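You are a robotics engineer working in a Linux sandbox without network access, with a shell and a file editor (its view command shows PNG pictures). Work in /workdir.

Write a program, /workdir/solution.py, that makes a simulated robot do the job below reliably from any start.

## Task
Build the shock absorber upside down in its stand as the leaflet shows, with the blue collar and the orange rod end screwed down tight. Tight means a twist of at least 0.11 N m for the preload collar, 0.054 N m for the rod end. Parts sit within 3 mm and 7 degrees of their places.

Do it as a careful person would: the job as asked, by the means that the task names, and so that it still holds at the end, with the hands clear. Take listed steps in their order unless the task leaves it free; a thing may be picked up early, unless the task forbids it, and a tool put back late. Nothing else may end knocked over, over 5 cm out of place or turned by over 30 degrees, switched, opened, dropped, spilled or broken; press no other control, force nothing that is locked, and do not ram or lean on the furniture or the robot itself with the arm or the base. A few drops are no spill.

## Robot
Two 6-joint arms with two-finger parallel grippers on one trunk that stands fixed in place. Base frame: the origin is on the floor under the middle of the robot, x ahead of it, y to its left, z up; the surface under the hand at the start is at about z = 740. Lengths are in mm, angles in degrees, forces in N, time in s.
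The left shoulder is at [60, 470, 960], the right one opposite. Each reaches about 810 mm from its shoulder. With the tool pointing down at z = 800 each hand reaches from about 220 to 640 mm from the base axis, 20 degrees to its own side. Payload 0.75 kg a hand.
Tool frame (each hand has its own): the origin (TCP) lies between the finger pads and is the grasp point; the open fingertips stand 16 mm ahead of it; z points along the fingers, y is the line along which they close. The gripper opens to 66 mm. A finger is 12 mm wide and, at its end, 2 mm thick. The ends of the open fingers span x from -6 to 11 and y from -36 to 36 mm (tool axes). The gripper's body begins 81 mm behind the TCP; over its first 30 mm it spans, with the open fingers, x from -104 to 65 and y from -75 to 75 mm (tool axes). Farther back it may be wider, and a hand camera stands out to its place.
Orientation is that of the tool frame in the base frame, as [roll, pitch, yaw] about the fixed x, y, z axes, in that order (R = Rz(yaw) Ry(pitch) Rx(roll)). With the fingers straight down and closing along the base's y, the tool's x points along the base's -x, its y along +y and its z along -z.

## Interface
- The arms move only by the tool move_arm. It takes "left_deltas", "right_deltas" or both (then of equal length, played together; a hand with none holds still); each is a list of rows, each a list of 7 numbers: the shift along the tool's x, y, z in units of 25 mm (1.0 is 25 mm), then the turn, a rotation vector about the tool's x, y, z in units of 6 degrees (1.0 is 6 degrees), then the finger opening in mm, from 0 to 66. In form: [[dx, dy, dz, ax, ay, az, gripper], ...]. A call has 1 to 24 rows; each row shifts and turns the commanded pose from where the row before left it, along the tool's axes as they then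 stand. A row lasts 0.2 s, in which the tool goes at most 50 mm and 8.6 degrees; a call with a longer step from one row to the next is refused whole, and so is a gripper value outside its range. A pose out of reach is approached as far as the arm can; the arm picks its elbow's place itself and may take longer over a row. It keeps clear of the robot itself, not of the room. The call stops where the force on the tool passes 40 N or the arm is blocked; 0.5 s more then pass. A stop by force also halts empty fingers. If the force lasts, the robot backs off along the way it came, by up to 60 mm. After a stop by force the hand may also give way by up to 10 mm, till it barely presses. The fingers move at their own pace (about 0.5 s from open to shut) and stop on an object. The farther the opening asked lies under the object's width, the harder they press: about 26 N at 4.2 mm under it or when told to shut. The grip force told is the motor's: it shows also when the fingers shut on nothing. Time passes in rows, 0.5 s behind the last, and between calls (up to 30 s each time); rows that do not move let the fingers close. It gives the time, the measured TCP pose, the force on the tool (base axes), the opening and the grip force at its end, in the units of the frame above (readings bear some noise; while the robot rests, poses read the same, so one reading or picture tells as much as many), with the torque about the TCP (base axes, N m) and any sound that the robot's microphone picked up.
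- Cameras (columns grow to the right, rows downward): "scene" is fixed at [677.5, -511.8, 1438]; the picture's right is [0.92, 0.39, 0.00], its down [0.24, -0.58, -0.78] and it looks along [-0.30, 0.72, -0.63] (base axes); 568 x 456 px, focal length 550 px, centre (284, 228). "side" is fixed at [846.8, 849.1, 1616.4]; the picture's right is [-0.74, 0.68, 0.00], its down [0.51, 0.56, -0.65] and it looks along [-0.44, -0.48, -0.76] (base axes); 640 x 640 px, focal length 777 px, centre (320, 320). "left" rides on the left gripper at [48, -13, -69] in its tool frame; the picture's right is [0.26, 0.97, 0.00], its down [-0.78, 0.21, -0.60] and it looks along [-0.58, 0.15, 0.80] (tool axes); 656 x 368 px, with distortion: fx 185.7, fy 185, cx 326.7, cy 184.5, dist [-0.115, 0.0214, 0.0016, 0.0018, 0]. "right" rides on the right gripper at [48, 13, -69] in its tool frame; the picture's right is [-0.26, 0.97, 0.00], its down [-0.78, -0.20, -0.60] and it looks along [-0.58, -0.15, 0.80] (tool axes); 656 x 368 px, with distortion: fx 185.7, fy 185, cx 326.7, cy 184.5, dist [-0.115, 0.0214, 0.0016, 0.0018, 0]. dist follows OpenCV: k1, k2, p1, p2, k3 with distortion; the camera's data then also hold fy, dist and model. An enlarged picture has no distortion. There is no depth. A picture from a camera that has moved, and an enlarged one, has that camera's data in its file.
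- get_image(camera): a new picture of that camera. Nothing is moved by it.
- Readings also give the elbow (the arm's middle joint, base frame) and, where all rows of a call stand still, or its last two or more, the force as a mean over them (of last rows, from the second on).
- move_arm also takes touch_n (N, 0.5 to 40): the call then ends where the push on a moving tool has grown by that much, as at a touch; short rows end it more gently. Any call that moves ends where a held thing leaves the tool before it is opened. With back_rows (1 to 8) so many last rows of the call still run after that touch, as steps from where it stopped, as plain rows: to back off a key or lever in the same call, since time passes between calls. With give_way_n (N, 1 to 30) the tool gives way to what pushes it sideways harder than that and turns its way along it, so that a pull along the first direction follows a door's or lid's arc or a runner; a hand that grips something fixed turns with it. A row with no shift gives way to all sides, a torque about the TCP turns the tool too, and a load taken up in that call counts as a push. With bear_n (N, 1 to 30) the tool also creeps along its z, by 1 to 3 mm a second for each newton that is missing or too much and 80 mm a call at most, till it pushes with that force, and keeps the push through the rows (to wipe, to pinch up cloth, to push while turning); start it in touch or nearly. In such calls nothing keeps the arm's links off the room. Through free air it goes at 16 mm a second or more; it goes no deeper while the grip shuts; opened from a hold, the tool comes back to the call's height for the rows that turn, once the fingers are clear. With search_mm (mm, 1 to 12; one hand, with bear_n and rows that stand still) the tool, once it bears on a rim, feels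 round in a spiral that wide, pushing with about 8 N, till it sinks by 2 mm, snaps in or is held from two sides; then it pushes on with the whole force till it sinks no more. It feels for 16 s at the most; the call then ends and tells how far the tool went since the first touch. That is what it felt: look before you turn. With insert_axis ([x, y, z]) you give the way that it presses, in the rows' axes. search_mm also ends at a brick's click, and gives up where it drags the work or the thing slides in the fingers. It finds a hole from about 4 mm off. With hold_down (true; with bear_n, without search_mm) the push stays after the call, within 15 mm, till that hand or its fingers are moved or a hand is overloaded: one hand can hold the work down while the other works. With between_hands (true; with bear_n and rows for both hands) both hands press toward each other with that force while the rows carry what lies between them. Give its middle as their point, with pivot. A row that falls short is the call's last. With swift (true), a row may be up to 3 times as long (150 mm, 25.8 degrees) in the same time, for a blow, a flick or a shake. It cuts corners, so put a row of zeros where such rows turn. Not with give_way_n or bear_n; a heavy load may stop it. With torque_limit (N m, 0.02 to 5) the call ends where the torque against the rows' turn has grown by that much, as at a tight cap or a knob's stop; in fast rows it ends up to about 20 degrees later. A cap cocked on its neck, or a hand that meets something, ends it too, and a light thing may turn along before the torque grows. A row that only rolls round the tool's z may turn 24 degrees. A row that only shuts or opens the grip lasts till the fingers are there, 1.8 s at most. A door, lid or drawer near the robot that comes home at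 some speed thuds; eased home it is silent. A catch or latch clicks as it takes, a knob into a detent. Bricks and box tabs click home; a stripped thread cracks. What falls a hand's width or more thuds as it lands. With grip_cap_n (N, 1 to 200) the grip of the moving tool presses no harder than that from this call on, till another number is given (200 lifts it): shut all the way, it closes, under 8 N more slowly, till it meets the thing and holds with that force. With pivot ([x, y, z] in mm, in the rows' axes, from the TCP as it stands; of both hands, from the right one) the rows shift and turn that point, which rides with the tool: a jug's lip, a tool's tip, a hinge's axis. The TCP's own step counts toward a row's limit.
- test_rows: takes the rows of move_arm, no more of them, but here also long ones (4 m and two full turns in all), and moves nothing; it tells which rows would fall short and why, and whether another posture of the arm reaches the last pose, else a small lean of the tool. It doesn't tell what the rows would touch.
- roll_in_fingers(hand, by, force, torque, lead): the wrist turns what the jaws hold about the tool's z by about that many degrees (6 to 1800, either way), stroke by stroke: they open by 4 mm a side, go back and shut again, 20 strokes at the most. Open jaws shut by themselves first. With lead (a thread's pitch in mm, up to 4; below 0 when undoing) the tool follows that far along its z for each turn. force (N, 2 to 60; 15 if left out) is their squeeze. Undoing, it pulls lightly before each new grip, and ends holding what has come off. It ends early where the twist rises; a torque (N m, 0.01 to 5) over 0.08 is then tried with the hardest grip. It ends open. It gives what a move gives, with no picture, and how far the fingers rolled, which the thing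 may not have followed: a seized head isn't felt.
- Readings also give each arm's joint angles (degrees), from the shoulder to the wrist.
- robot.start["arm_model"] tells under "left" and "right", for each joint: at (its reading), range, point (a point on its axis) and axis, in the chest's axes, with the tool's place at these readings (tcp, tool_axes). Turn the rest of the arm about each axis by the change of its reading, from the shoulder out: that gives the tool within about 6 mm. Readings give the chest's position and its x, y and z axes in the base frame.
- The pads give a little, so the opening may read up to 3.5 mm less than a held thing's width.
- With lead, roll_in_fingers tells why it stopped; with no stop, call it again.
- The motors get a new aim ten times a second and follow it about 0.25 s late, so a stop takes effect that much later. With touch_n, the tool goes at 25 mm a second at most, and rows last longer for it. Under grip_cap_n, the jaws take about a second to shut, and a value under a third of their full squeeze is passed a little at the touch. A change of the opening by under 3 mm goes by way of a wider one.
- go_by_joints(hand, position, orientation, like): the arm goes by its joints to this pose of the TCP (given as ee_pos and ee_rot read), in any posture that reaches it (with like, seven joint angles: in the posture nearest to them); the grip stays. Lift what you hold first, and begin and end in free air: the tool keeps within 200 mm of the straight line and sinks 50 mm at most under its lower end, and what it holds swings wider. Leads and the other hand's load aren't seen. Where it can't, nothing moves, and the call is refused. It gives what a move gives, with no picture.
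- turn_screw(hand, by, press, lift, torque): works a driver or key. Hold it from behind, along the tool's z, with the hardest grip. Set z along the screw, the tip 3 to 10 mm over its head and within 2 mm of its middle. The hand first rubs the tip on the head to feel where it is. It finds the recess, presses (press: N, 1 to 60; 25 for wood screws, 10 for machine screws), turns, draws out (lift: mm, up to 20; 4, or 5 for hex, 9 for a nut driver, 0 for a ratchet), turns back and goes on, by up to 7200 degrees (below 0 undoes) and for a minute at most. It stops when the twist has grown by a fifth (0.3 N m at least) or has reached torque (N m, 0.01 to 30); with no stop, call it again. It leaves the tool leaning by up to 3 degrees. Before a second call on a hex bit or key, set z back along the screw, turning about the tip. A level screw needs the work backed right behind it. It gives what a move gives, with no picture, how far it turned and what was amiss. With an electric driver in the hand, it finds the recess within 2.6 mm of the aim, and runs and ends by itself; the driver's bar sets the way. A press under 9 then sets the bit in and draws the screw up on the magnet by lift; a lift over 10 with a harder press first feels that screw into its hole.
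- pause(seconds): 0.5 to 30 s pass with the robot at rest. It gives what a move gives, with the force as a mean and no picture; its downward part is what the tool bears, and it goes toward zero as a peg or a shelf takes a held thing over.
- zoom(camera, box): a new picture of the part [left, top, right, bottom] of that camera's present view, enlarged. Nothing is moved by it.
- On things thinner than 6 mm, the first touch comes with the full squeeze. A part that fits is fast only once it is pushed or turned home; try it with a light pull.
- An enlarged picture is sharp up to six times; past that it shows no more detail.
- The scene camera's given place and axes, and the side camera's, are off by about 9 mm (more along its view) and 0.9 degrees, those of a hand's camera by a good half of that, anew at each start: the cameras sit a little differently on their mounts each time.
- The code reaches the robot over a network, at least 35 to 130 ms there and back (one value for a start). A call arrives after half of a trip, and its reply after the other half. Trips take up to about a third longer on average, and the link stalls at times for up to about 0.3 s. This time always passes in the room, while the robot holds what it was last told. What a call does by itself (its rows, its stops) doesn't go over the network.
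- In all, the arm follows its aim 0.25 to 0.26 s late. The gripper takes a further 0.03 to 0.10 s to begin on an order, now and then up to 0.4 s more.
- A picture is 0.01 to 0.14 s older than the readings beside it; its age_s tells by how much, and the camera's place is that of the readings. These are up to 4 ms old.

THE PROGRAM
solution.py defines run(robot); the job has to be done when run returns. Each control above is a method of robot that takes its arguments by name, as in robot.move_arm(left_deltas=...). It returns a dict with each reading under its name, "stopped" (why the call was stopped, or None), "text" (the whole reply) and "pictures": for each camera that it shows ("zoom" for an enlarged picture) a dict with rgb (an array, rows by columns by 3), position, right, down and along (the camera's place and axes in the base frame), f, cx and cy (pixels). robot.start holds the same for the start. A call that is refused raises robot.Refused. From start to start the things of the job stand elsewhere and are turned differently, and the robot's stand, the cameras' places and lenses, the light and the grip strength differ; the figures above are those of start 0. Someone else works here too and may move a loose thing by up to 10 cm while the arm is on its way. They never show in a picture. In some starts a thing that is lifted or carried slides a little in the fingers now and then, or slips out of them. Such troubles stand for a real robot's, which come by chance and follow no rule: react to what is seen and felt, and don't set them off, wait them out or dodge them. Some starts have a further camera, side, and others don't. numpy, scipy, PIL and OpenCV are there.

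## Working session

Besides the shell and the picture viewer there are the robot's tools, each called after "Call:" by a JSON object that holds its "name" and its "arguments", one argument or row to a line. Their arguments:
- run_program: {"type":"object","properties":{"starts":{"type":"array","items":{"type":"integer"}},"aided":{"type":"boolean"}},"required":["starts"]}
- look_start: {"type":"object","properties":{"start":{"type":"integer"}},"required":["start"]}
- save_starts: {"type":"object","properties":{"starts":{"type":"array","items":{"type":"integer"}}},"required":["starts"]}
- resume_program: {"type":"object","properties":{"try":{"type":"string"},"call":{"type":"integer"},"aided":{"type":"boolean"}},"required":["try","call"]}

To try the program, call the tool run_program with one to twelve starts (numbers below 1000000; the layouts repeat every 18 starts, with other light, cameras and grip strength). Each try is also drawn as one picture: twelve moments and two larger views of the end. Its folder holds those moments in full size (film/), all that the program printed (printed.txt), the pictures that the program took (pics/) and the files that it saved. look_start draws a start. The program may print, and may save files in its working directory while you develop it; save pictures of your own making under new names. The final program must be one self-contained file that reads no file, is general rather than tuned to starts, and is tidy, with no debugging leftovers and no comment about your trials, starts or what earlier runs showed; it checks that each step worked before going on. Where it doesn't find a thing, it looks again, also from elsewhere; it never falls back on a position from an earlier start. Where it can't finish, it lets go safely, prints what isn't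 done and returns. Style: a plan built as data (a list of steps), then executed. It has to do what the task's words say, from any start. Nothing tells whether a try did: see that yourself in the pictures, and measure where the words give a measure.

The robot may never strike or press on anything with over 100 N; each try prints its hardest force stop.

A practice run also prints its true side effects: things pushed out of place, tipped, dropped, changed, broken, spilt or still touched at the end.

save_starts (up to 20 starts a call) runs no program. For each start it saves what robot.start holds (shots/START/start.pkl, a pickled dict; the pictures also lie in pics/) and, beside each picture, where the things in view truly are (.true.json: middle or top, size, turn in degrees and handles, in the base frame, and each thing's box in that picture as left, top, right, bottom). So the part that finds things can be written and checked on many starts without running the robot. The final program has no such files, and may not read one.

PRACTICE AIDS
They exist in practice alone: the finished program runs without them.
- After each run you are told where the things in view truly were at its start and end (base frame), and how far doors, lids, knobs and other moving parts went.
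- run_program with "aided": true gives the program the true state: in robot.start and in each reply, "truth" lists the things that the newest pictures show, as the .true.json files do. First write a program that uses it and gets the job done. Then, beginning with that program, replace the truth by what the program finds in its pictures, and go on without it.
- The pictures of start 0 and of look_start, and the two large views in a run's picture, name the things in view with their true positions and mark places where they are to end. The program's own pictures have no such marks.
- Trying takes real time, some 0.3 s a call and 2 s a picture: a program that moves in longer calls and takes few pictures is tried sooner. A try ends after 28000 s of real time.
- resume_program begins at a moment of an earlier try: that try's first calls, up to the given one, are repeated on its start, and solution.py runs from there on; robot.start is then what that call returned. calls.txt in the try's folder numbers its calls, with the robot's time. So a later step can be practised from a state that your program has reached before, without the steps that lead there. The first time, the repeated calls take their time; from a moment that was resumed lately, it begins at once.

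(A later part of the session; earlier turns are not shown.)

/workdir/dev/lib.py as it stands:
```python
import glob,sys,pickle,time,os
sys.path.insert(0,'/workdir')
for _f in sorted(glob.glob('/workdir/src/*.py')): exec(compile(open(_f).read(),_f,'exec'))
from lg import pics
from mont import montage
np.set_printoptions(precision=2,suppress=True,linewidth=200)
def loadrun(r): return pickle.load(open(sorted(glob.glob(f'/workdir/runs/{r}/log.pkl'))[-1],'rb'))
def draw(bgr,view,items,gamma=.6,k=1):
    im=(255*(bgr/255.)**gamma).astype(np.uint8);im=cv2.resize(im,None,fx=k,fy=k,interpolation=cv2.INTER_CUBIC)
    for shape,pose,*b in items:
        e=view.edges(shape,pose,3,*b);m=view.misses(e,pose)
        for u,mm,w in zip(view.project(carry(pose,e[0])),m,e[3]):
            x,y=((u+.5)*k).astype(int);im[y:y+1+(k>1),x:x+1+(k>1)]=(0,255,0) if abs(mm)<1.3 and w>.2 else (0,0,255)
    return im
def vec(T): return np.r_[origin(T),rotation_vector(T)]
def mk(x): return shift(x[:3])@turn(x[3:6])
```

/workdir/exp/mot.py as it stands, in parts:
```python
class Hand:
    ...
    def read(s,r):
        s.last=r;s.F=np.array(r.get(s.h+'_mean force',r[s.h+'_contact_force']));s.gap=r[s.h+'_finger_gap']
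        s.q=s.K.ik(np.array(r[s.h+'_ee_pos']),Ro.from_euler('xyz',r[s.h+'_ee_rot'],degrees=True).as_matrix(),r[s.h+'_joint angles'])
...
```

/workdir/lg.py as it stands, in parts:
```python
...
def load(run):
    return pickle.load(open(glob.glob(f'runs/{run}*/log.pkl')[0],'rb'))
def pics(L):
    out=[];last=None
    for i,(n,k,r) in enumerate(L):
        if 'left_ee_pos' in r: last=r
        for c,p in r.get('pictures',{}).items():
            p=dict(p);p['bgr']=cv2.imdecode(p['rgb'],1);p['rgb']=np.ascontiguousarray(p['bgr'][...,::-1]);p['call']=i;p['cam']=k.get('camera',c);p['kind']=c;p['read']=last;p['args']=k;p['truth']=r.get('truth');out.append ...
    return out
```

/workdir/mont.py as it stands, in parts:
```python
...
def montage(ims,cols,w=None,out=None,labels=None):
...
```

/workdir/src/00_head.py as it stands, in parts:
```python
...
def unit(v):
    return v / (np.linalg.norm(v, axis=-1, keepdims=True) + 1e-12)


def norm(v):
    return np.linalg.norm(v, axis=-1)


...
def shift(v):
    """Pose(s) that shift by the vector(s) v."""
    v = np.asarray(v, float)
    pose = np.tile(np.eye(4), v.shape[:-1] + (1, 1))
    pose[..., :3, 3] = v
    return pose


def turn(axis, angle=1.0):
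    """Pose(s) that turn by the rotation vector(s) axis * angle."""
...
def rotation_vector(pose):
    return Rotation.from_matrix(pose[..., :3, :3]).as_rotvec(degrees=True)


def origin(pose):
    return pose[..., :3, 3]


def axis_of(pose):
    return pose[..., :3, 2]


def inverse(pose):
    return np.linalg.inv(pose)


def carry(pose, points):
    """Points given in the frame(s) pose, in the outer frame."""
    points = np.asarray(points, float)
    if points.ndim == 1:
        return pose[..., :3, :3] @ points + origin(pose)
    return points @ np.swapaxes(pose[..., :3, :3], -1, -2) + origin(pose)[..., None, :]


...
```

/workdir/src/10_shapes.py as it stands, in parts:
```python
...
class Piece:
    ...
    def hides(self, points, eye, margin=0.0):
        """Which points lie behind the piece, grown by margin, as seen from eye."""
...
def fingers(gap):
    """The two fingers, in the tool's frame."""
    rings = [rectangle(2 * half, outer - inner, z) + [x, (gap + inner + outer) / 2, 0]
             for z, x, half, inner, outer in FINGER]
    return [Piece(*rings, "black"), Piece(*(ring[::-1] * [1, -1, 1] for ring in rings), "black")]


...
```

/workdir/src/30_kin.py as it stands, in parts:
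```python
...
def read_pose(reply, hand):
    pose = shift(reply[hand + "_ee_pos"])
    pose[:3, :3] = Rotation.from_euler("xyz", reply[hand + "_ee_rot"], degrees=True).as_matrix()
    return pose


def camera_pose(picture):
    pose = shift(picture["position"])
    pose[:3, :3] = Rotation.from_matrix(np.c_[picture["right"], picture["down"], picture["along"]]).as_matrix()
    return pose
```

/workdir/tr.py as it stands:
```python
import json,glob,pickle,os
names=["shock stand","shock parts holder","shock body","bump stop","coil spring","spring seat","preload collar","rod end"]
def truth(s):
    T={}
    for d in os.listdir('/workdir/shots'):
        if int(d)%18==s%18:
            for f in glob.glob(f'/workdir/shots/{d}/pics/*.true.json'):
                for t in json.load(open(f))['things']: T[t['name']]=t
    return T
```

View /workdir/start0/pics/000_side.png

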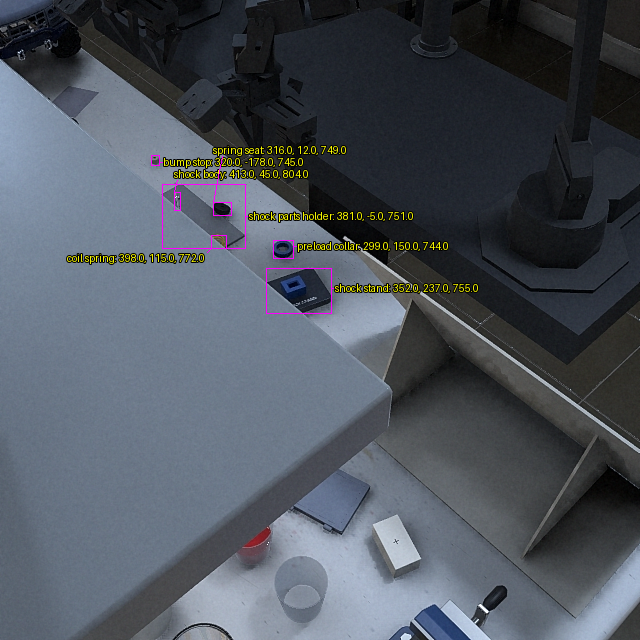

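```bash
cd /workdir && cat lg.py mont.py show.py && python -c "
from tr import *
T=truth(0)
for n,t in T.items(): print({k:v for k,v in t.items() if k!='box'})
" && ls runs
```

```text
import pickle,cv2,numpy as np,glob
def load(run):
    return pickle.load(open(glob.glob(f'runs/{run}*/log.pkl')[0],'rb'))
def pics(L):
    out=[];last=None
    for i,(n,k,r) in enumerate(L):
        if 'left_ee_pos' in r: last=r
        for c,p in r.get('pictures',{}).items():
            p=dict(p);p['bgr']=cv2.imdecode(p['rgb'],1);p['rgb']=np.ascontiguousarray(p['bgr'][...,::-1]);p['call']=i;p['cam']=k.get('camera',c);p['kind']=c;p['read']=last;p['args']=k;p['truth']=r.get('truth');out.append(p)
    return out
import sys,cv2,numpy as np
def montage(ims,cols,w=None,out=None,labels=None):
    ims=[cv2.imread(i) if isinstance(i,str) else i for i in ims]
    if w: ims=[cv2.resize(i,(w,int(round(i.shape[0]*w/i.shape[1]))),interpolation=cv2.INTER_AREA if w<i.shape[1] else cv2.INTER_CUBIC) for i in ims]
    H=max(i.shape[0] for i in ims);W=max(i.shape[1] for i in ims)
    rows=(len(ims)+cols-1)//cols
    M=np.zeros((rows*H,cols*W,3),np.uint8)
    for k,i in enumerate(ims):
        r,c=divmod(k,cols);M[r*H:r*H+i.shape[0],c*W:c*W+i.shape[1]]=i
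        if labels: cv2.putText(M,str(labels[k]),(c*W+4,r*H+16),0,0.5,(0,255,255),1,cv2.LINE_AA)
    if out: cv2.imwrite(out,M)
    return M
if __name__=='__main__':
    out,cols,w=sys.argv[1],int(sys.argv[2]),int(sys.argv[3])
    fs=sys.argv[4:]
    montage(fs,cols,w,out,[f.split('/')[-1][:-4] if 'shots' not in f else f.split('/')[1] for f in fs])
import sys
from lg import *
from mont import montage
run=sorted(glob.glob(f'runs/{sys.argv[1]}*/log.pkl'))[-1] if not sys.argv[1].endswith('/') else f'runs/{sys.argv[1]}log.pkl'
P=[p for p in pics(pickle.load(open(run,'rb'))) if p['call']>0]
cols,w=int(sys.argv[2]),int(sys.argv[3])
if len(sys.argv)>4: P=eval('P['+sys.argv[4]+']') if ':' in sys.argv[4] else [p for p in P if p['call'] in eval('['+sys.argv[4]+']')]
print(run,len(P))
montage([p['bgr'] for p in P],cols,w,'v/a.jpg',[f"{p['call']} {p['cam']}" for p in P])
{'name': 'shock stand', 'centre': [352.0, 237.0, 755.0], 'size': [96.0, 72.0, 30.0], 'yaw': 163.0, 'tilt': 0, 'foot_top_z': [740.0, 770.0]}
{'name': 'shock body', 'centre': [413.0, 45.0, 804.0], 'size': [24.0, 24.0, 115.0], 'yaw': -90.0, 'tilt': 0, 'foot_top_z': [746.0, 861.0]}
{'name': 'bump stop', 'centre': [320.0, -178.0, 745.0], 'size': [14.0, 14.0, 11.0], 'yaw': -29.0, 'tilt': 0, 'foot_top_z': [740.0, 751.0]}
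{'name': 'coil spring', 'centre': [398.0, 115.0, 772.0], 'size': [26.0, 26.0, 64.0], 'yaw': -135.0, 'tilt': 0, 'foot_top_z': [740.0, 804.0]}
{'name': 'spring seat', 'centre': [316.0, 12.0, 749.0], 'size': [29.0, 28.0, 12.0], 'yaw': -116.0, 'tilt': 27, 'foot_top_z': [735.0, 763.0]}
{'name': 'preload collar', 'centre': [299.0, 150.0, 744.0], 'size': [32.0, 32.0, 9.0], 'yaw': 94.0, 'tilt': 0, 'foot_top_z': [740.0, 749.0]}
{'name': 'rod end', 'centre': [458.0, -77.0, 753.0], 'size': [16.0, 12.0, 27.0], 'yaw': 86.0, 'tilt': 0, 'foot_top_z': [740.0, 767.0]}
{'name': 'shock parts holder', 'centre': [381.0, -5.0, 751.0], 'size': [176.0, 116.0, 21.0], 'yaw': -90.0, 'tilt': 0, 'foot_top_z': [740.0, 761.0]}
{'name': 'transmitter power switch', 'centre': [528.0, -108.0, 780.0], 'moves': 'turns', 'axis': [-0.07, 1.0, 0.0], 'pivot': [528.0, -108.0, 778.0], 'now': -12.0, 'shut_open': [-12.0, 12.0]}
{'name': 'throttle lever', 'centre': [540.0, -71.0, 796.0], 'moves': 'slides', 'axis': [1.0, 0.07, 0.0], 'now': -0.0, 'shut_open': [-22.0, 22.0]}
{'name': 'spare hood', 'centre': [561.0, 201.0, 744.0], 'size': [136.0, 109.0, 9.0], 'yaw': -77.0, 'tilt': 0, 'foot_top_z': [740.0, 749.0]}
{'name': 'steering wheel', 'centre': [546.0, -155.0, 789.0], 'handles': [[546.0, -155.0, 790.0]], 'moves': 'turns', 'axis': [0.0, 0.0, 1.0], 'pivot': [546.0, -155.0, 785.0], 'now': -0.0, 'shut_open': [-35.0, 35.0]}
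{'name': 'spare tailgate', 'centre': [543.0, 364.0, 745.0], 'size': [144.0, 69.0, 11.0], 'yaw': -101.0, 'tilt': 0, 'foot_top_z': [740.0, 751.0]}
{'name': 'transmitter battery', 'centre': [563.0, -105.0, 786.0], 'size': [41.0, 23.0, 16.0], 'yaw': -86.0, 'tilt': 0, 'foot_top_z': [778.0, 794.0]}
{'name': 'radio transmitter', 'centre': [557.0, -114.0, 788.0], 'size': [159.0, 128.0, 97.0], 'yaw': -86.0, 'tilt': 0, 'foot_top_z': [740.0, 837.0]}
{'name': 'lamp board jig', 'centre': [535.0, 40.0, 749.0], 'size': [90.0, 60.0, 17.0], 'yaw': -90.0, 'tilt': 0, 'foot_top_z': [740.0, 757.0]}
{'name': 'soldering iron', 'centre': [602.0, -265.0, 788.0], 'size': [22.0, 191.0, 21.0], 'yaw': -90.0, 'tilt': 3, 'foot_top_z': [773.0, 804.0]}
002_start14
004_start0
005_start12
005_start3
005_start30
006_start30
007_start30
008_start7
009_start30
010_start30
011_start30
012_start30
013_start30
014_start30
015_start30
016_start30
017_start30
018_start30
019_start30
020_start30
021_start0
022_start0
023_start54
023_start55
023_start56
023_start57
023_start59
023_start62
023_start64
023_start65
023_start67
```

```bash
cd /workdir && python show.py 023_start54/ 4 400
```

```text
runs/023_start54/log.pkl 17
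```

View /workdir/v/a.jpg

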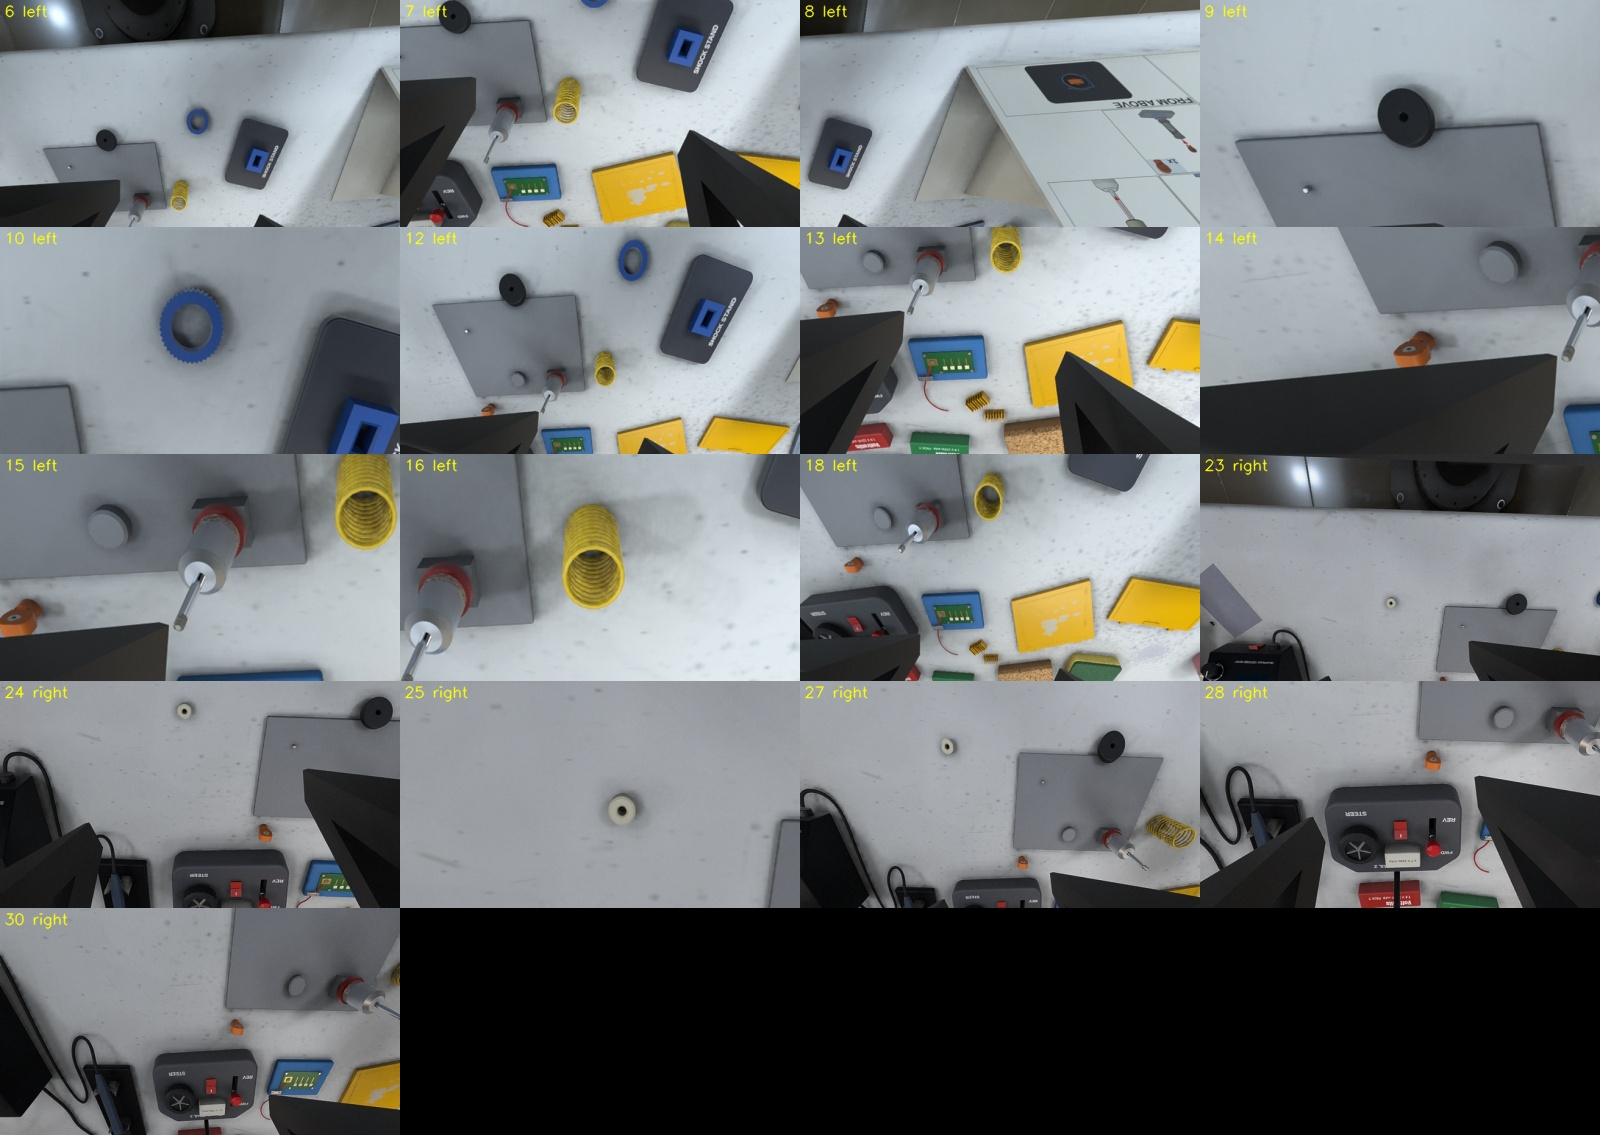

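View /workdir/start0/pics/000_scene.png

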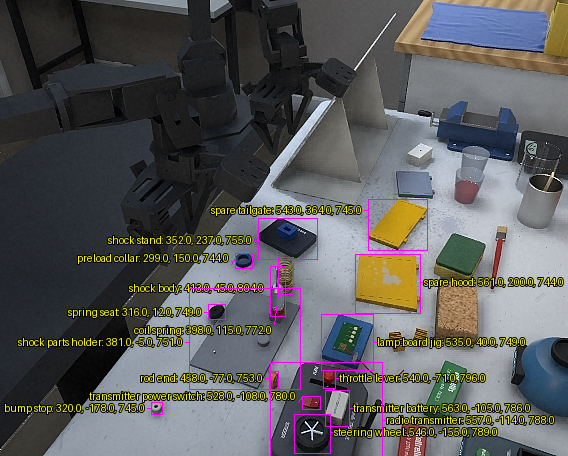

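```bash
cd /workdir/dev && cat > t5.py <<'E'
from lib import *
for r in ['005_start30','009_start30','012_start30','015_start30','016_start30','017_start30','018_start30','019_start30','020_start30']:
    L=loadrun(r);P=pics(L)
    print(r,[(p['call'],p['cam'][0],int(p['f']),int(p['read']['left_ee_pos'][2]),int(p['read']['left_finger_gap'])) for p in P if p['call']>0 and p['cam']=='left'])
E
python t5.py
```

```text
005_start30 [(5, 'l', 576, 958, 66), (9, 'l', 576, 958, 43), (13, 'l', 576, 958, 22), (17, 'l', 576, 958, 0), (21, 'l', 576, 957, 65), (24, 'l', 364, 897, 65), (25, 'l', 185, 897, 65), (27, 'l', 364, 818, 65), (28, 'l', 185, 818, 65), (30, 'l', 364, 805, 65), (31, 'l', 185, 805, 65), (33, 'l', 364, 861, 65), (34, 'l', 185, 861, 65), (36, 'l', 364, 864, 65), (37, 'l', 185, 864, 65), (39, 'l', 364, 865, 65), (40, 'l', 185, 865, 65), (42, 'l', 364, 865, 65), (43, 'l', 185, 865, 65), (45, 'l', 364, 866, 65), (46, 'l', 185, 866, 65), (48, 'l', 364, 867, 65), (49, 'l', 185, 867, 65), (51, 'l', 364, 868, 65), (52, 'l', 185, 868, 65), (54, 'l', 364, 868, 65), (55, 'l', 185, 868, 65), (57, 'l', 364, 868, 65), (58, 'l', 185, 868, 65), (60, 'l', 364, 868, 65), (61, 'l', 185, 868, 65), (63, 'l', 364, 868, 65), (64, 'l', 185, 868, 65), (66, 'l', 364, 868, 65), (67, 'l', 185, 868, 65), (69, 'l', 364, 870, 65), (70, 'l', 185, 870, 65), (72, 'l', 364, 871, 65), (73, 'l', 185, 871, 65), (75, 'l', 364, 876, 65), (76, 'l', 185, 876, 65), (78, 'l', 364, 874, 65), (79, 'l', 185, 874, 65), (81, 'l', 364, 867, 65), (82, 'l', 185, 867, 65), (84, 'l', 364, 941, 65), (85, 'l', 185, 941, 65), (87, 'l', 364, 953, 65), (88, 'l', 185, 953, 65), (90, 'l', 364, 955, 65), (91, 'l', 185, 955, 65), (93, 'l', 364, 936, 65), (94, 'l', 185, 936, 65), (96, 'l', 364, 930, 65), (97, 'l', 185, 930,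 65), (99, 'l', 364, 864, 65), (100, 'l', 185, 864, 65)]
009_start30 [(21, 'l', 564, 836, 18), (33, 'l', 564, 815, 18), (52, 'l', 564, 909, 30), (61, 'l', 564, 854, 30), (73, 'l', 564, 800, 30)]
012_start30 []
015_start30 [(6, 'l', 185, 802, 46), (8, 'l', 185, 919, 34), (10, 'l', 576, 820, 34), (14, 'l', 576, 779, 34), (19, 'l', 576, 758, 34), (21, 'l', 576, 758, 12), (23, 'l', 576, 910, 12), (26, 'l', 576, 909, 12), (34, 'l', 576, 893, 12), (42, 'l', 576, 871, 12), (51, 'l', 576, 842, 12)]
016_start30 [(7, 'l', 185, 908, 29), (9, 'l', 185, 921, 45), (11, 'l', 576, 860, 45), (16, 'l', 576, 822, 45), (25, 'l', 576, 800, 45), (27, 'l', 576, 801, 24), (29, 'l', 576, 949, 24), (33, 'l', 576, 940, 24), (42, 'l', 576, 899, 24), (51, 'l', 576, 851, 24), (57, 'l', 576, 912, 40), (59, 'l', 185, 914, 40), (61, 'l', 185, 921, 46), (63, 'l', 576, 828, 46), (69, 'l', 576, 791, 46), (73, 'l', 576, 767, 46), (75, 'l', 576, 767, 27), (77, 'l', 576, 919, 27), (82, 'l', 576, 912, 27)]
017_start30 [(44, 'l', 576, 872, 26), (49, 'l', 576, 919, 43), (51, 'l', 185, 920, 43), (53, 'l', 185, 917, 33), (55, 'l', 576, 833, 33), (63, 'l', 576, 787, 33), (68, 'l', 576, 765, 33), (70, 'l', 576, 767, 7), (72, 'l', 576, 914, 7), (79, 'l', 576, 910, 6)]
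018_start30 [(6, 'l', 576, 900, 6), (13, 'l', 576, 892, 6), (20, 'l', 576, 892, 6), (23, 'l', 576, 895, 29), (39, 'l', 576, 897, 29), (56, 'l', 576, 893, 29), (71, 'l', 576, 896, 29), (84, 'l', 576, 893, 29), (104, 'l', 576, 889, 30), (117, 'l', 576, 889, 6)]
019_start30 [(4, 'l', 576, 893, 29), (25, 'l', 576, 892, 29), (45, 'l', 576, 888, 30), (64, 'l', 576, 890, 29), (81, 'l', 576, 888, 29), (94, 'l', 576, 887, 7)]
020_start30 [(5, 'l', 576, 887, 7), (10, 'l', 576, 887, 7), (15, 'l', 576, 887, 7), (20, 'l', 576, 887, 7), (25, 'l', 576, 887, 7), (30, 'l', 576, 887, 7), (35, 'l', 576, 887, 7), (40, 'l', 576, 887, 7), (45, 'l', 576, 887, 7), (50, 'l', 576, 887, 6), (55, 'l', 576, 887, 6), (60, 'l', 576, 887, 6), (65, 'l', 576, 887, 6), (70, 'l', 576, 887, 6), (75, 'l', 576, 887, 6), (80, 'l', 576, 887, 6), (85, 'l', 576, 887, 6), (90, 'l', 576, 887, 6), (95, 'l', 576, 887, 6), (100, 'l', 576, 887, 6), (105, 'l', 576, 887, 6), (110, 'l', 576, 887, 6), (115, 'l', 576, 887, 7), (120, 'l', 576, 887, 7)]
```

```bash
cd /workdir/dev && cat > t5.py <<'E'
from lib import *
S={'009_start30':[21,52,61],'015_start30':[14,21,34],'016_start30':[25,33,57,73,82],'017_start30':[49,68,79],'018_start30':[39]}
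ims=[];lab=[]
for r,c in S.items():
    for p in pics(loadrun(r)):
        if p['call'] in c: ims.append((255*(p['bgr']/255.)**.7).astype(np.uint8)[:,80:560]);lab.append(f"{r[:3]} {p['call']}")
print(p['args'])
montage(ims,5,380,'../v/a.jpg',lab)
E
python t5.py
```

```text
{'camera': 'left', 'box': [227, 110, 427, 222]}
```

View /workdir/v/a.jpg

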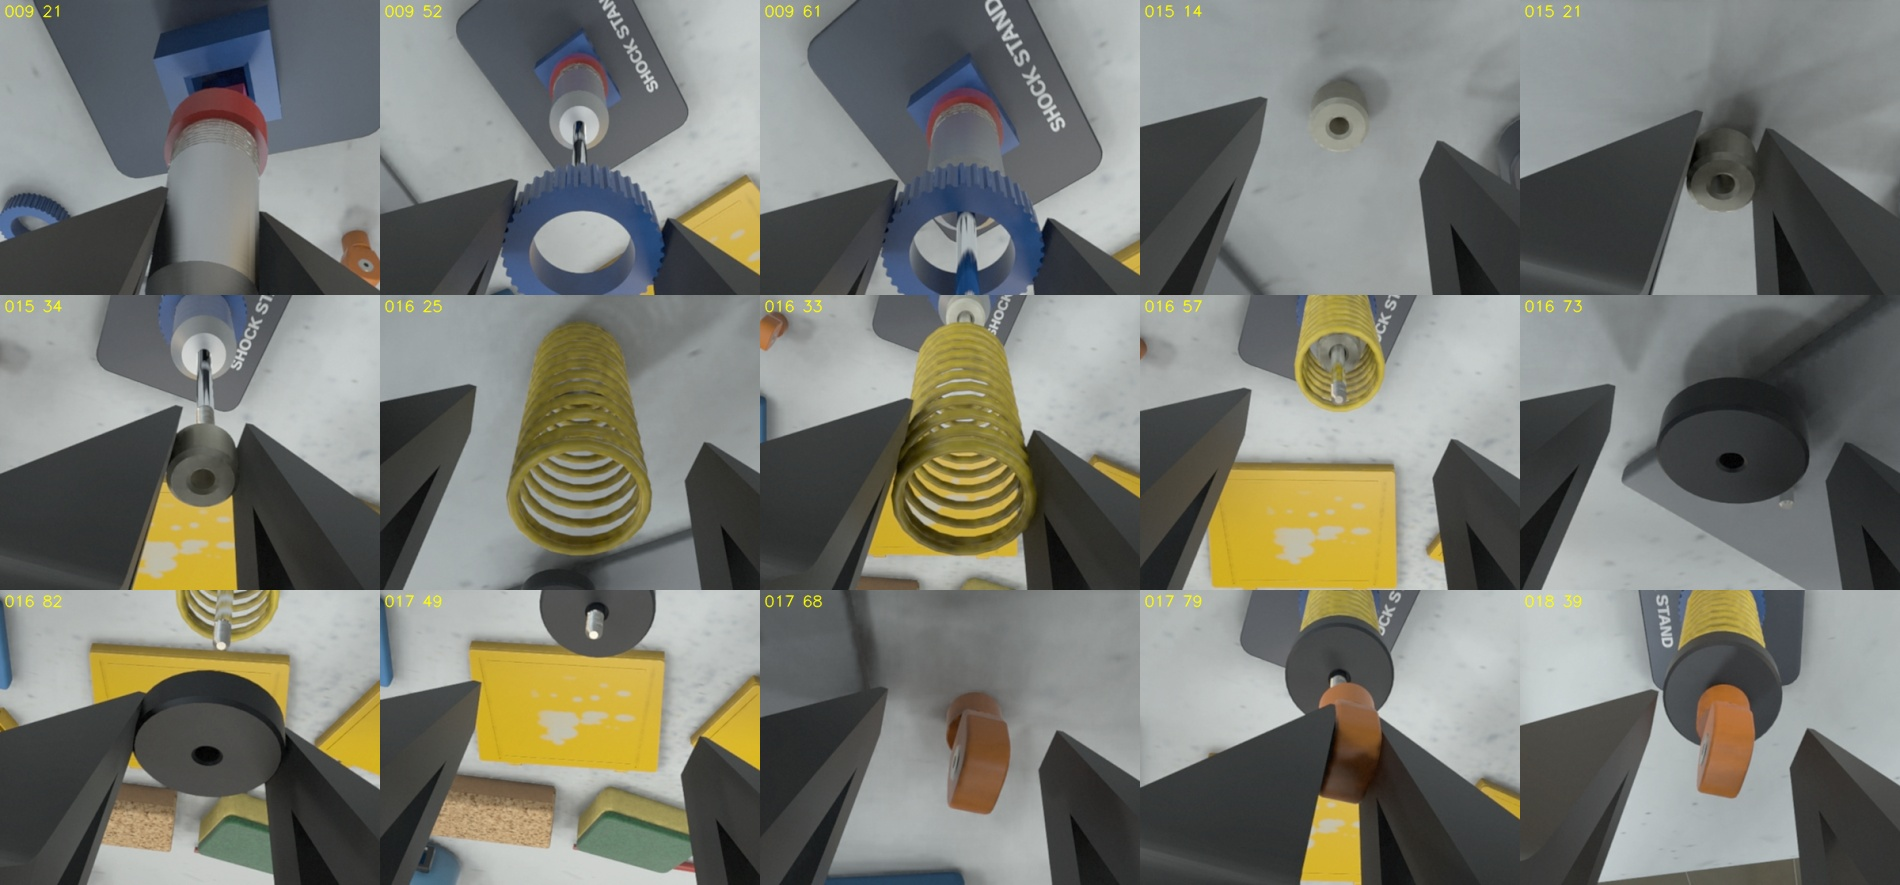

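```bash
cd /workdir && cat > src/20_vision.py <<'E'
# ------------------------------------------------------------------ vision

def ramp(value, low, high):
    return np.clip((value - low) / (high - low), 0, 1)


def sample(image, pixels):
    return cv2.remap(image, pixels.astype(np.float32), None, cv2.INTER_LINEAR, borderMode=cv2.BORDER_REPLICATE)


# Colours by log(red / green), log(green / blue) and lightness, all against the table's.
COLOURS = {
    "blue": lambda r, y, light: ramp(-r - y, 0.3, 0.6),
    "slate": lambda r, y, light: ramp(light, 0.65, 0.45) * ramp(abs(r + y), 0.6, 0.3),
    "black": lambda r, y, light: ramp(light, 0.5, 0.3),
}


class View:
    """An enlarged picture, with its camera's pose and the blinds (shape, pose) that hide part of it."""

    def __init__(self, picture, camera, blinds=()):
        self.camera = camera
        self.blinds = list(blinds)
        self.focal = picture["f"]
        self.centre = np.array([picture["cx"], picture["cy"]]) - 0.5
        rgb = picture["rgb"].astype(np.float32) + 6
        self.size = np.array(rgb.shape[1::-1])
        soft = cv2.GaussianBlur(rgb, (0, 0), 1.2)
        white = self._white(soft[::4, ::4].reshape(-1, 3))
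        self.plain = cv2.GaussianBlur(rgb, (0, 0), 0.8) / white
        self.tones = np.sqrt(self.plain)
        red, green, blue = np.moveaxis(np.log(soft / white), 2, 0)
        self._hues = red - green, green - blue, (soft / white).mean(2)
        self._colours = {}

    @staticmethod
    def _white(pixels):
        """The colour of the table, taken from the light and nearly grey pixels."""
        tint = pixels.max(1) / pixels.min(1)
        grey = pixels[tint <= max(1.3, np.percentile(tint, 20))]
        light = grey.mean(1)
        level = np.percentile(light, 80)
        plain = grey[(light > 0.6 * level) & (grey.max(1) < 252)]
        cast = np.median(unit(plain if len(plain) > 50 else grey), 0)
        return (cast / cast.mean() * level).astype(np.float32)

    def colour(self, name):
        """How much each pixel has the named colour, from 0 to 1."""
        if name not in self._colours:
            self._colours[name] = COLOURS[name](*self._hues).astype(np.float32)
        return self._colours[name]

    def project(self, points):
        local = (points - origin(self.camera)) @ self.camera[:3, :3]
        return local[..., :2] / np.maximum(local[..., 2:], 1) * self.focal + self.centre

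    def scale(self, point):
        """Pixels per mm at a point."""
        return self.focal / max((point - origin(self.camera)) @ axis_of(self.camera), 30)

    def point(self, pixels, height):
        """The points at this height that the pixels show."""
        flat = (pixels - self.centre) / self.focal
        rays = flat @ self.camera[:3, :2].T + axis_of(self.camera)
        return origin(self.camera) + rays * (height - origin(self.camera)[2]) / np.minimum(rays[..., 2:], -1e-3)

    def shows(self, points):
        pixels = self.project(points)
        seen = ((pixels > 3) & (pixels < self.size - 4)).all(1)
        for shape, pose in self.blinds:
            back = inverse(pose)
            for piece in shape:
                seen &= ~piece.hides(carry(back, points), carry(back, origin(self.camera)), 0.4)
        return seen

    def outline(self, shape, pose, spacing=3.0):
        """For each piece, samples of its visible outline: own points, pixels and outward normals."""
        eye = carry(inverse(pose), origin(self.camera))
        for piece in shape:
            ends = piece.outline(eye)
            if not len(ends):
                continue
            span = np.diff(self.project(carry(pose, ends)), axis=1)[:, 0]
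            total = np.r_[0, np.cumsum(np.minimum(norm(span), 1000))]
            at = np.arange(spacing / 2, total[-1], spacing)
            k = np.searchsorted(total, at) - 1
            share = ((at - total[k]) / np.diff(total)[k])[:, None]
            points = ends[k, 0] * (1 - share) + ends[k, 1] * share
            seen = self.shows(carry(pose, points))
            for other in shape:
                if other is not piece:
                    seen &= ~other.hides(points, eye)
            if seen.any():
                pixels = self.project(carry(pose, points[seen]))
                normals = unit(span[k[seen], ::-1]) * [1, -1]
                outward = ((pixels - self.project(carry(pose, piece.middle))) * normals).sum(1)
                yield piece, points[seen], pixels, normals * np.sign(outward)[:, None]

    def likeness(self, shape, pose, shifts, reach=2.0):
        """For each shift of a pose, how much more the shape's colours show inside its outline than outside."""
        total, count = np.zeros(len(shifts)), 6
        scale = self.scale(origin(pose))
        for piece, points, _, normals in self.outline(shape, pose, max(3.0, scale * reach / 2)):
            if piece.colour:
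                pixels = self.project(carry(pose, points) + shifts[:, None])
                for step in np.array([-1.5, -1.0, -0.5, 0.5, 1.0, 1.5]) * reach * scale:
                    total -= np.sign(step) * sample(self.colour(piece.colour), pixels + step * normals).sum(1) / 3
                count += len(points)
        return total / count

    def edges(self, shape, pose, window):
        """Seek the picture's edge across each sample of a shape's outline.

        Gives the samples in the shape's frame, and for each its normal in the
        picture, the edge's pixel and a weight for how clear that edge is.
        """
        steps = np.arange(-window - 2, window + 3)
        found = [(np.zeros((0, 3)), np.zeros((0, 2)), np.zeros((0, 2)), np.zeros(0))]
        for piece, points, pixels, normals in self.outline(shape, pose):
            lines = pixels[:, None] + steps[:, None] * normals[:, None]
            along = normals[:, None, ::-1] * [1, -1]

            def slope(image):
                profile = sum(sample(image, lines + side * along) for side in (-1, 0, 1))
                return (profile[:, :-2] - profile[:, 2:]) / 3

            contrast, clarity = norm(slope(self.plain)), norm(slope(self.tones))
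            appeal = np.minimum(clarity, 0.15) + 0.1 * clarity
            if piece.colour:
                appeal = appeal * (1 + np.clip(6 * slope(self.colour(piece.colour)), -0.7, 2))
            peak = (contrast[:, 1:-1] >= contrast[:, :-2]) & (contrast[:, 1:-1] >= contrast[:, 2:])
            best = np.argmax(peak * appeal[:, 1:-1] * np.exp(-0.5 * (steps[2:-2] / window) ** 2), 1)
            rows = np.arange(len(best))
            a, b, c = (contrast[rows, best + i] for i in range(3))
            offset = steps[best + 2] + 0.5 * np.clip((a - c) / (a - 2 * b + c - 1e-9), -1, 1)
            weights = peak[rows, best] * ramp(clarity[rows, best + 1], 0.02, 0.08)
            found.append((points, normals, pixels + offset[:, None] * normals, weights))
        return [np.concatenate(column) for column in zip(*found)]

    def misses(self, edges, pose):
        """By how many pixels the samples of a shape at pose miss their edges."""
        points, normals, pixels, _ = edges
        return ((self.project(carry(pose, points)) - pixels) * normals).sum(1)

    def agreement(self, shape, pose):
        """The share of a shape's visible outline that the picture bears out."""
        tolerance = max(1.3, 0.25 * self.scale(origin(pose)))
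        edges = self.edges(shape, pose, int(round(2.5 * tolerance)))
        return ((abs(self.misses(edges, pose)) < tolerance) & (edges[3] > 0.2)).sum() / (len(edges[3]) + 4)


def softened(misses, scale):
    """Residuals under a Cauchy loss."""
    return np.sign(misses) * np.sqrt(np.log1p((misses / scale) ** 2))


def fit(sights, pose, spread, axes=np.eye(4), slack=2.0):
    """Fit a pose to sights (view, shape), starting up to slack mm off.

    spread tells how far pose may be off along and about the given axes.
    """
    about = shift(origin(pose) - origin(axes)) @ axes
    rest = inverse(about) @ pose

    def moved(x):
        step = np.eye(4)
        step[:3, 3] = (x * spread)[:3]
        step[:3, :3] = cv2.Rodrigues(np.radians(x * spread)[3:])[0]
        return about @ step @ rest

    def residuals(x):
        now = moved(x)
        return np.concatenate([x] + [0.6 * edges[3] * softened(view.misses(edges, now), 0.2 * window)
                                     for view, edges, window in matches])

    x = np.zeros(6)
    for stage in np.linspace(1, 0, 6):
        matches = []
        for view, shape in sights:
            window = int(round(2.4 * max(1.5, slack * view.scale(origin(pose)) / 2.4) ** stage))
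            matches.append((view, view.edges(shape, moved(x), window), window))
        x = least_squares(residuals, x, method="lm", max_nfev=60).x
    return moved(x)


def grid(*ranges):
    return np.array(list(product(*ranges)), float)


def find_mount(sights, nominal):
    """The camera's pose on the tool, from sights of the fingers by a camera at the origin."""
    shifts = grid(*[np.arange(-21, 22, 3)] * 3)
    tool = inverse(nominal)
    tool = shift(shifts[np.argmax(sum(view.likeness(shape, tool, shifts) for view, shape in sights))]) @ tool
    return inverse(fit(sights, tool, np.array([8, 8, 8, 0.7, 0.7, 0.7]), slack=3))


E
cat > dev/lib.py <<'E'
import glob,sys,pickle,time,os
sys.path.insert(0,'/workdir')
for _f in sorted(glob.glob('/workdir/src/*.py')): exec(compile(open(_f).read(),_f,'exec'))
from lg import pics
from mont import montage
np.set_printoptions(precision=2,suppress=True,linewidth=200)
def loadrun(r): return pickle.load(open(sorted(glob.glob(f'/workdir/runs/{r}/log.pkl'))[-1],'rb'))
def draw(bgr,view,items,gamma=.6,k=1,crop=None):
    im=(255*(bgr/255.)**gamma).astype(np.uint8)
    o=np.zeros(2)
    if crop is not None:
        c,h,n=crop;u=view.project(c);h=h*view.scale(c);k=n/(2*h);o=u+.5-h
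        im=cv2.warpAffine(im,np.array([[k,0,(.5-o[0])*k-.5],[0,k,(.5-o[1])*k-.5]]),(n,n),flags=cv2.INTER_CUBIC)
    else: im=cv2.resize(im,None,fx=k,fy=k,interpolation=cv2.INTER_CUBIC)
    for shape,pose in items:
        tol=max(1.3,.25*view.scale(origin(pose)));e=view.edges(shape,pose,int(round(2.5*tol)));m=view.misses(e,pose)
        for u,mm,w in zip(view.project(carry(pose,e[0])),m,e[3]):
            x,y=((u+.5-o)*k).astype(int)
            if x>=0 and y>=0: im[y:y+1+(k>1.5),x:x+1+(k>1.5)]=(0,255,0) if abs(mm)<tol and w>.2 else (0,0,255)
    return im
def vec(T): return np.r_[origin(T),rotation_vector(T)]
def mk(x): return shift(x[:3])@turn(np.array(x[3:6]))
def nominal(start,h): return inverse(read_pose(start,h))@camera_pose(start['pictures'][h])
E
cat > dev/t6.py <<'E'
from lib import *
cal=pickle.load(open('cal.pkl','rb'));ims=[]
for s in cal:
    L=loadrun(f'005_start{s}');P=[p for p in pics(L) if p['kind']=='zoom' and p['cam']=='left'][:5];N=nominal(L[0][2],'left')
    S=[(View(p,np.eye(4)),fingers(p['read']['left_finger_gap'])) for p in P]
    for sel in ([0,1,2],[0,2],[1,2,4],[0,1,2,3]):
        t=time.time();M=find_mount([S[i] for i in sel],N);print(s,sel,vec(M@inverse(cal[s][0])),vec(inverse(N)@M),np.array([v.agreement(sh,inverse(M)) for v,sh in S]),round(time.time()-t,2))
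for s in (54,55,56,57,59,62,64,65,67):
    L=loadrun(f'023_start{s}')
    for h in ('left','right'):
        P=[p for p in pics(L) if p['kind']=='zoom' and p['cam']==h and p['args']['box'][0]==217 and 'target' not in p['args']];N=nominal(L[0][2],h)
        S=[(View(p,np.eye(4)),fingers(p['read'][h+'_finger_gap'])) for p in P];M=find_mount(S,N)
        print(s,h,vec(inverse(N)@M),np.array([v.agreement(sh,inverse(M)) for v,sh in S]))
        if s<58: ims.append(draw(P[1]['bgr'],S[1][0],[(S[1][1],inverse(M))]))
montage(ims[:6],2,656,'../v/a.jpg')
E
cd dev && python t6.py
```

```text
12 [0, 1, 2] [-0.02  0.01  0.04  0.02  0.04  0.01] [-0.22 -2.93 -6.74  0.52 -0.96  0.17] [0.94 0.98 0.98 0.08 0.94] 0.26
12 [0, 2] [-0.02  0.02  0.05  0.03  0.04  0.02] [-0.2  -2.93 -6.73  0.52 -0.97  0.17] [0.94 0.98 0.98 0.09 0.94] 0.15
12 [1, 2, 4] [ 0.03  0.   -0.07  0.04  0.04  0.02] [-0.19 -2.9  -6.86  0.52 -0.97  0.17] [0.93 0.98 0.98 0.09 0.95] 0.21
12 [0, 1, 2, 3] [-0.02  0.01  0.05  0.03  0.04  0.01] [-0.21 -2.94 -6.74  0.52 -0.96  0.17] [0.94 0.98 0.98 0.08 0.94] 0.36
3 [0, 1, 2] [-0.01  0.01  0.04  0.01  0.01 -0.  ] [-1.01 -1.01 13.57  0.35 -0.51  0.08] [0.99 0.99 0.99 0.05 0.99] 0.23
3 [0, 2] [ 0.01 -0.   -0.01  0.01  0.03 -0.01] [-1.02 -0.98 13.51  0.36 -0.51  0.08] [0.99 0.99 0.99 0.05 0.99] 0.16
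3 [1, 2, 4] [ 0.    0.01  0.    0.01  0.01 -0.  ] [-1.   -1.   13.53  0.35 -0.51  0.08] [0.99 0.99 0.99 0.06 0.99] 0.28
3 [0, 1, 2, 3] [-0.01  0.01  0.04  0.01  0.01 -0.01] [-1.01 -1.01 13.57  0.34 -0.51  0.08] [0.99 0.99 0.99 0.05 0.99] 0.38
30 [0, 1, 2] [-0.    0.02  0.01  0.08  0.07  0.03] [-0.97 -2.92  5.16 -0.1  -0.34 -0.23] [0.97 0.97 0.99 0.08 0.97] 0.25
30 [0, 2] [ 0.05  0.01 -0.09  0.08  0.07  0.04] [-0.96 -2.89  5.05 -0.1  -0.35 -0.23] [0.97 0.98 0.99 0.09 0.97] 0.17
30 [1, 2, 4] [-0.03  0.03  0.08  0.06  0.06  0.03] [-0.99 -2.94  5.23 -0.11 -0.33 -0.23] [0.97 0.97 0.99 0.09 0.96] 0.26
30 [0, 1, 2, 3] [0.   0.03 0.01 0.08 0.06 0.04] [-0.96 -2.92  5.16 -0.1  -0.35 -0.23] [0.97 0.97 0.99 0.08 0.97] 0.42
54 left [ 4.96  3.6  -1.05  0.25  0.09  0.22] [0.95 0.99]
54 right [-0.45 -1.62  0.07 -0.08  0.05  0.05] [0.97 0.98]
55 left [ 0.34  2.79  9.7  -0.07 -0.3  -0.03] [0.97 0.97]
55 right [  6.42  -1.4  -10.92   0.16  -0.45  -0.22] [0.99 0.96]
56 left [ 4.62  3.59  2.57 -0.22  0.7  -0.38] [0.99 0.99]
56 right [-2.18  0.2   8.97 -0.35 -0.49  0.63] [0.98 0.96]
57 left [-0.17  5.91  5.73  0.41 -0.06  0.14] [0.98 0.98]
57 right [ 1.26  0.    1.53  0.63 -0.44  0.16] [0.96 0.96]
59 left [ 5.72  2.38 11.69  0.48  0.23  0.35] [0.99 0.96]
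59 right [-0.19  1.26 -6.94 -0.52  0.24 -0.26] [0.98 0.96]
62 left [-0.82  2.7   0.26 -0.03  0.49 -0.26] [0.98 0.98]
62 right [ 3.61  2.53 12.36 -0.01 -0.23 -0.28] [0.97 0.97]
64 left [ 2.7   1.   12.64  0.43 -0.27  0.23] [0.99 0.96]
64 right [ 0.38  6.57 -3.16 -0.02  0.03  0.35] [0.92 0.97]
65 left [  1.12   2.62 -15.08  -0.19  -0.26   0.35] [0.97 0.98]
65 right [-0.34 -0.69  0.57 -0.15  0.22 -0.34] [0.95 0.95]
67 left [ 2.44  8.1   1.28  0.18  0.56 -0.32] [0.99 0.97]
67 right [-1.33  1.35  5.49  0.31 -0.41  0.21] [0.97 0.94]
```

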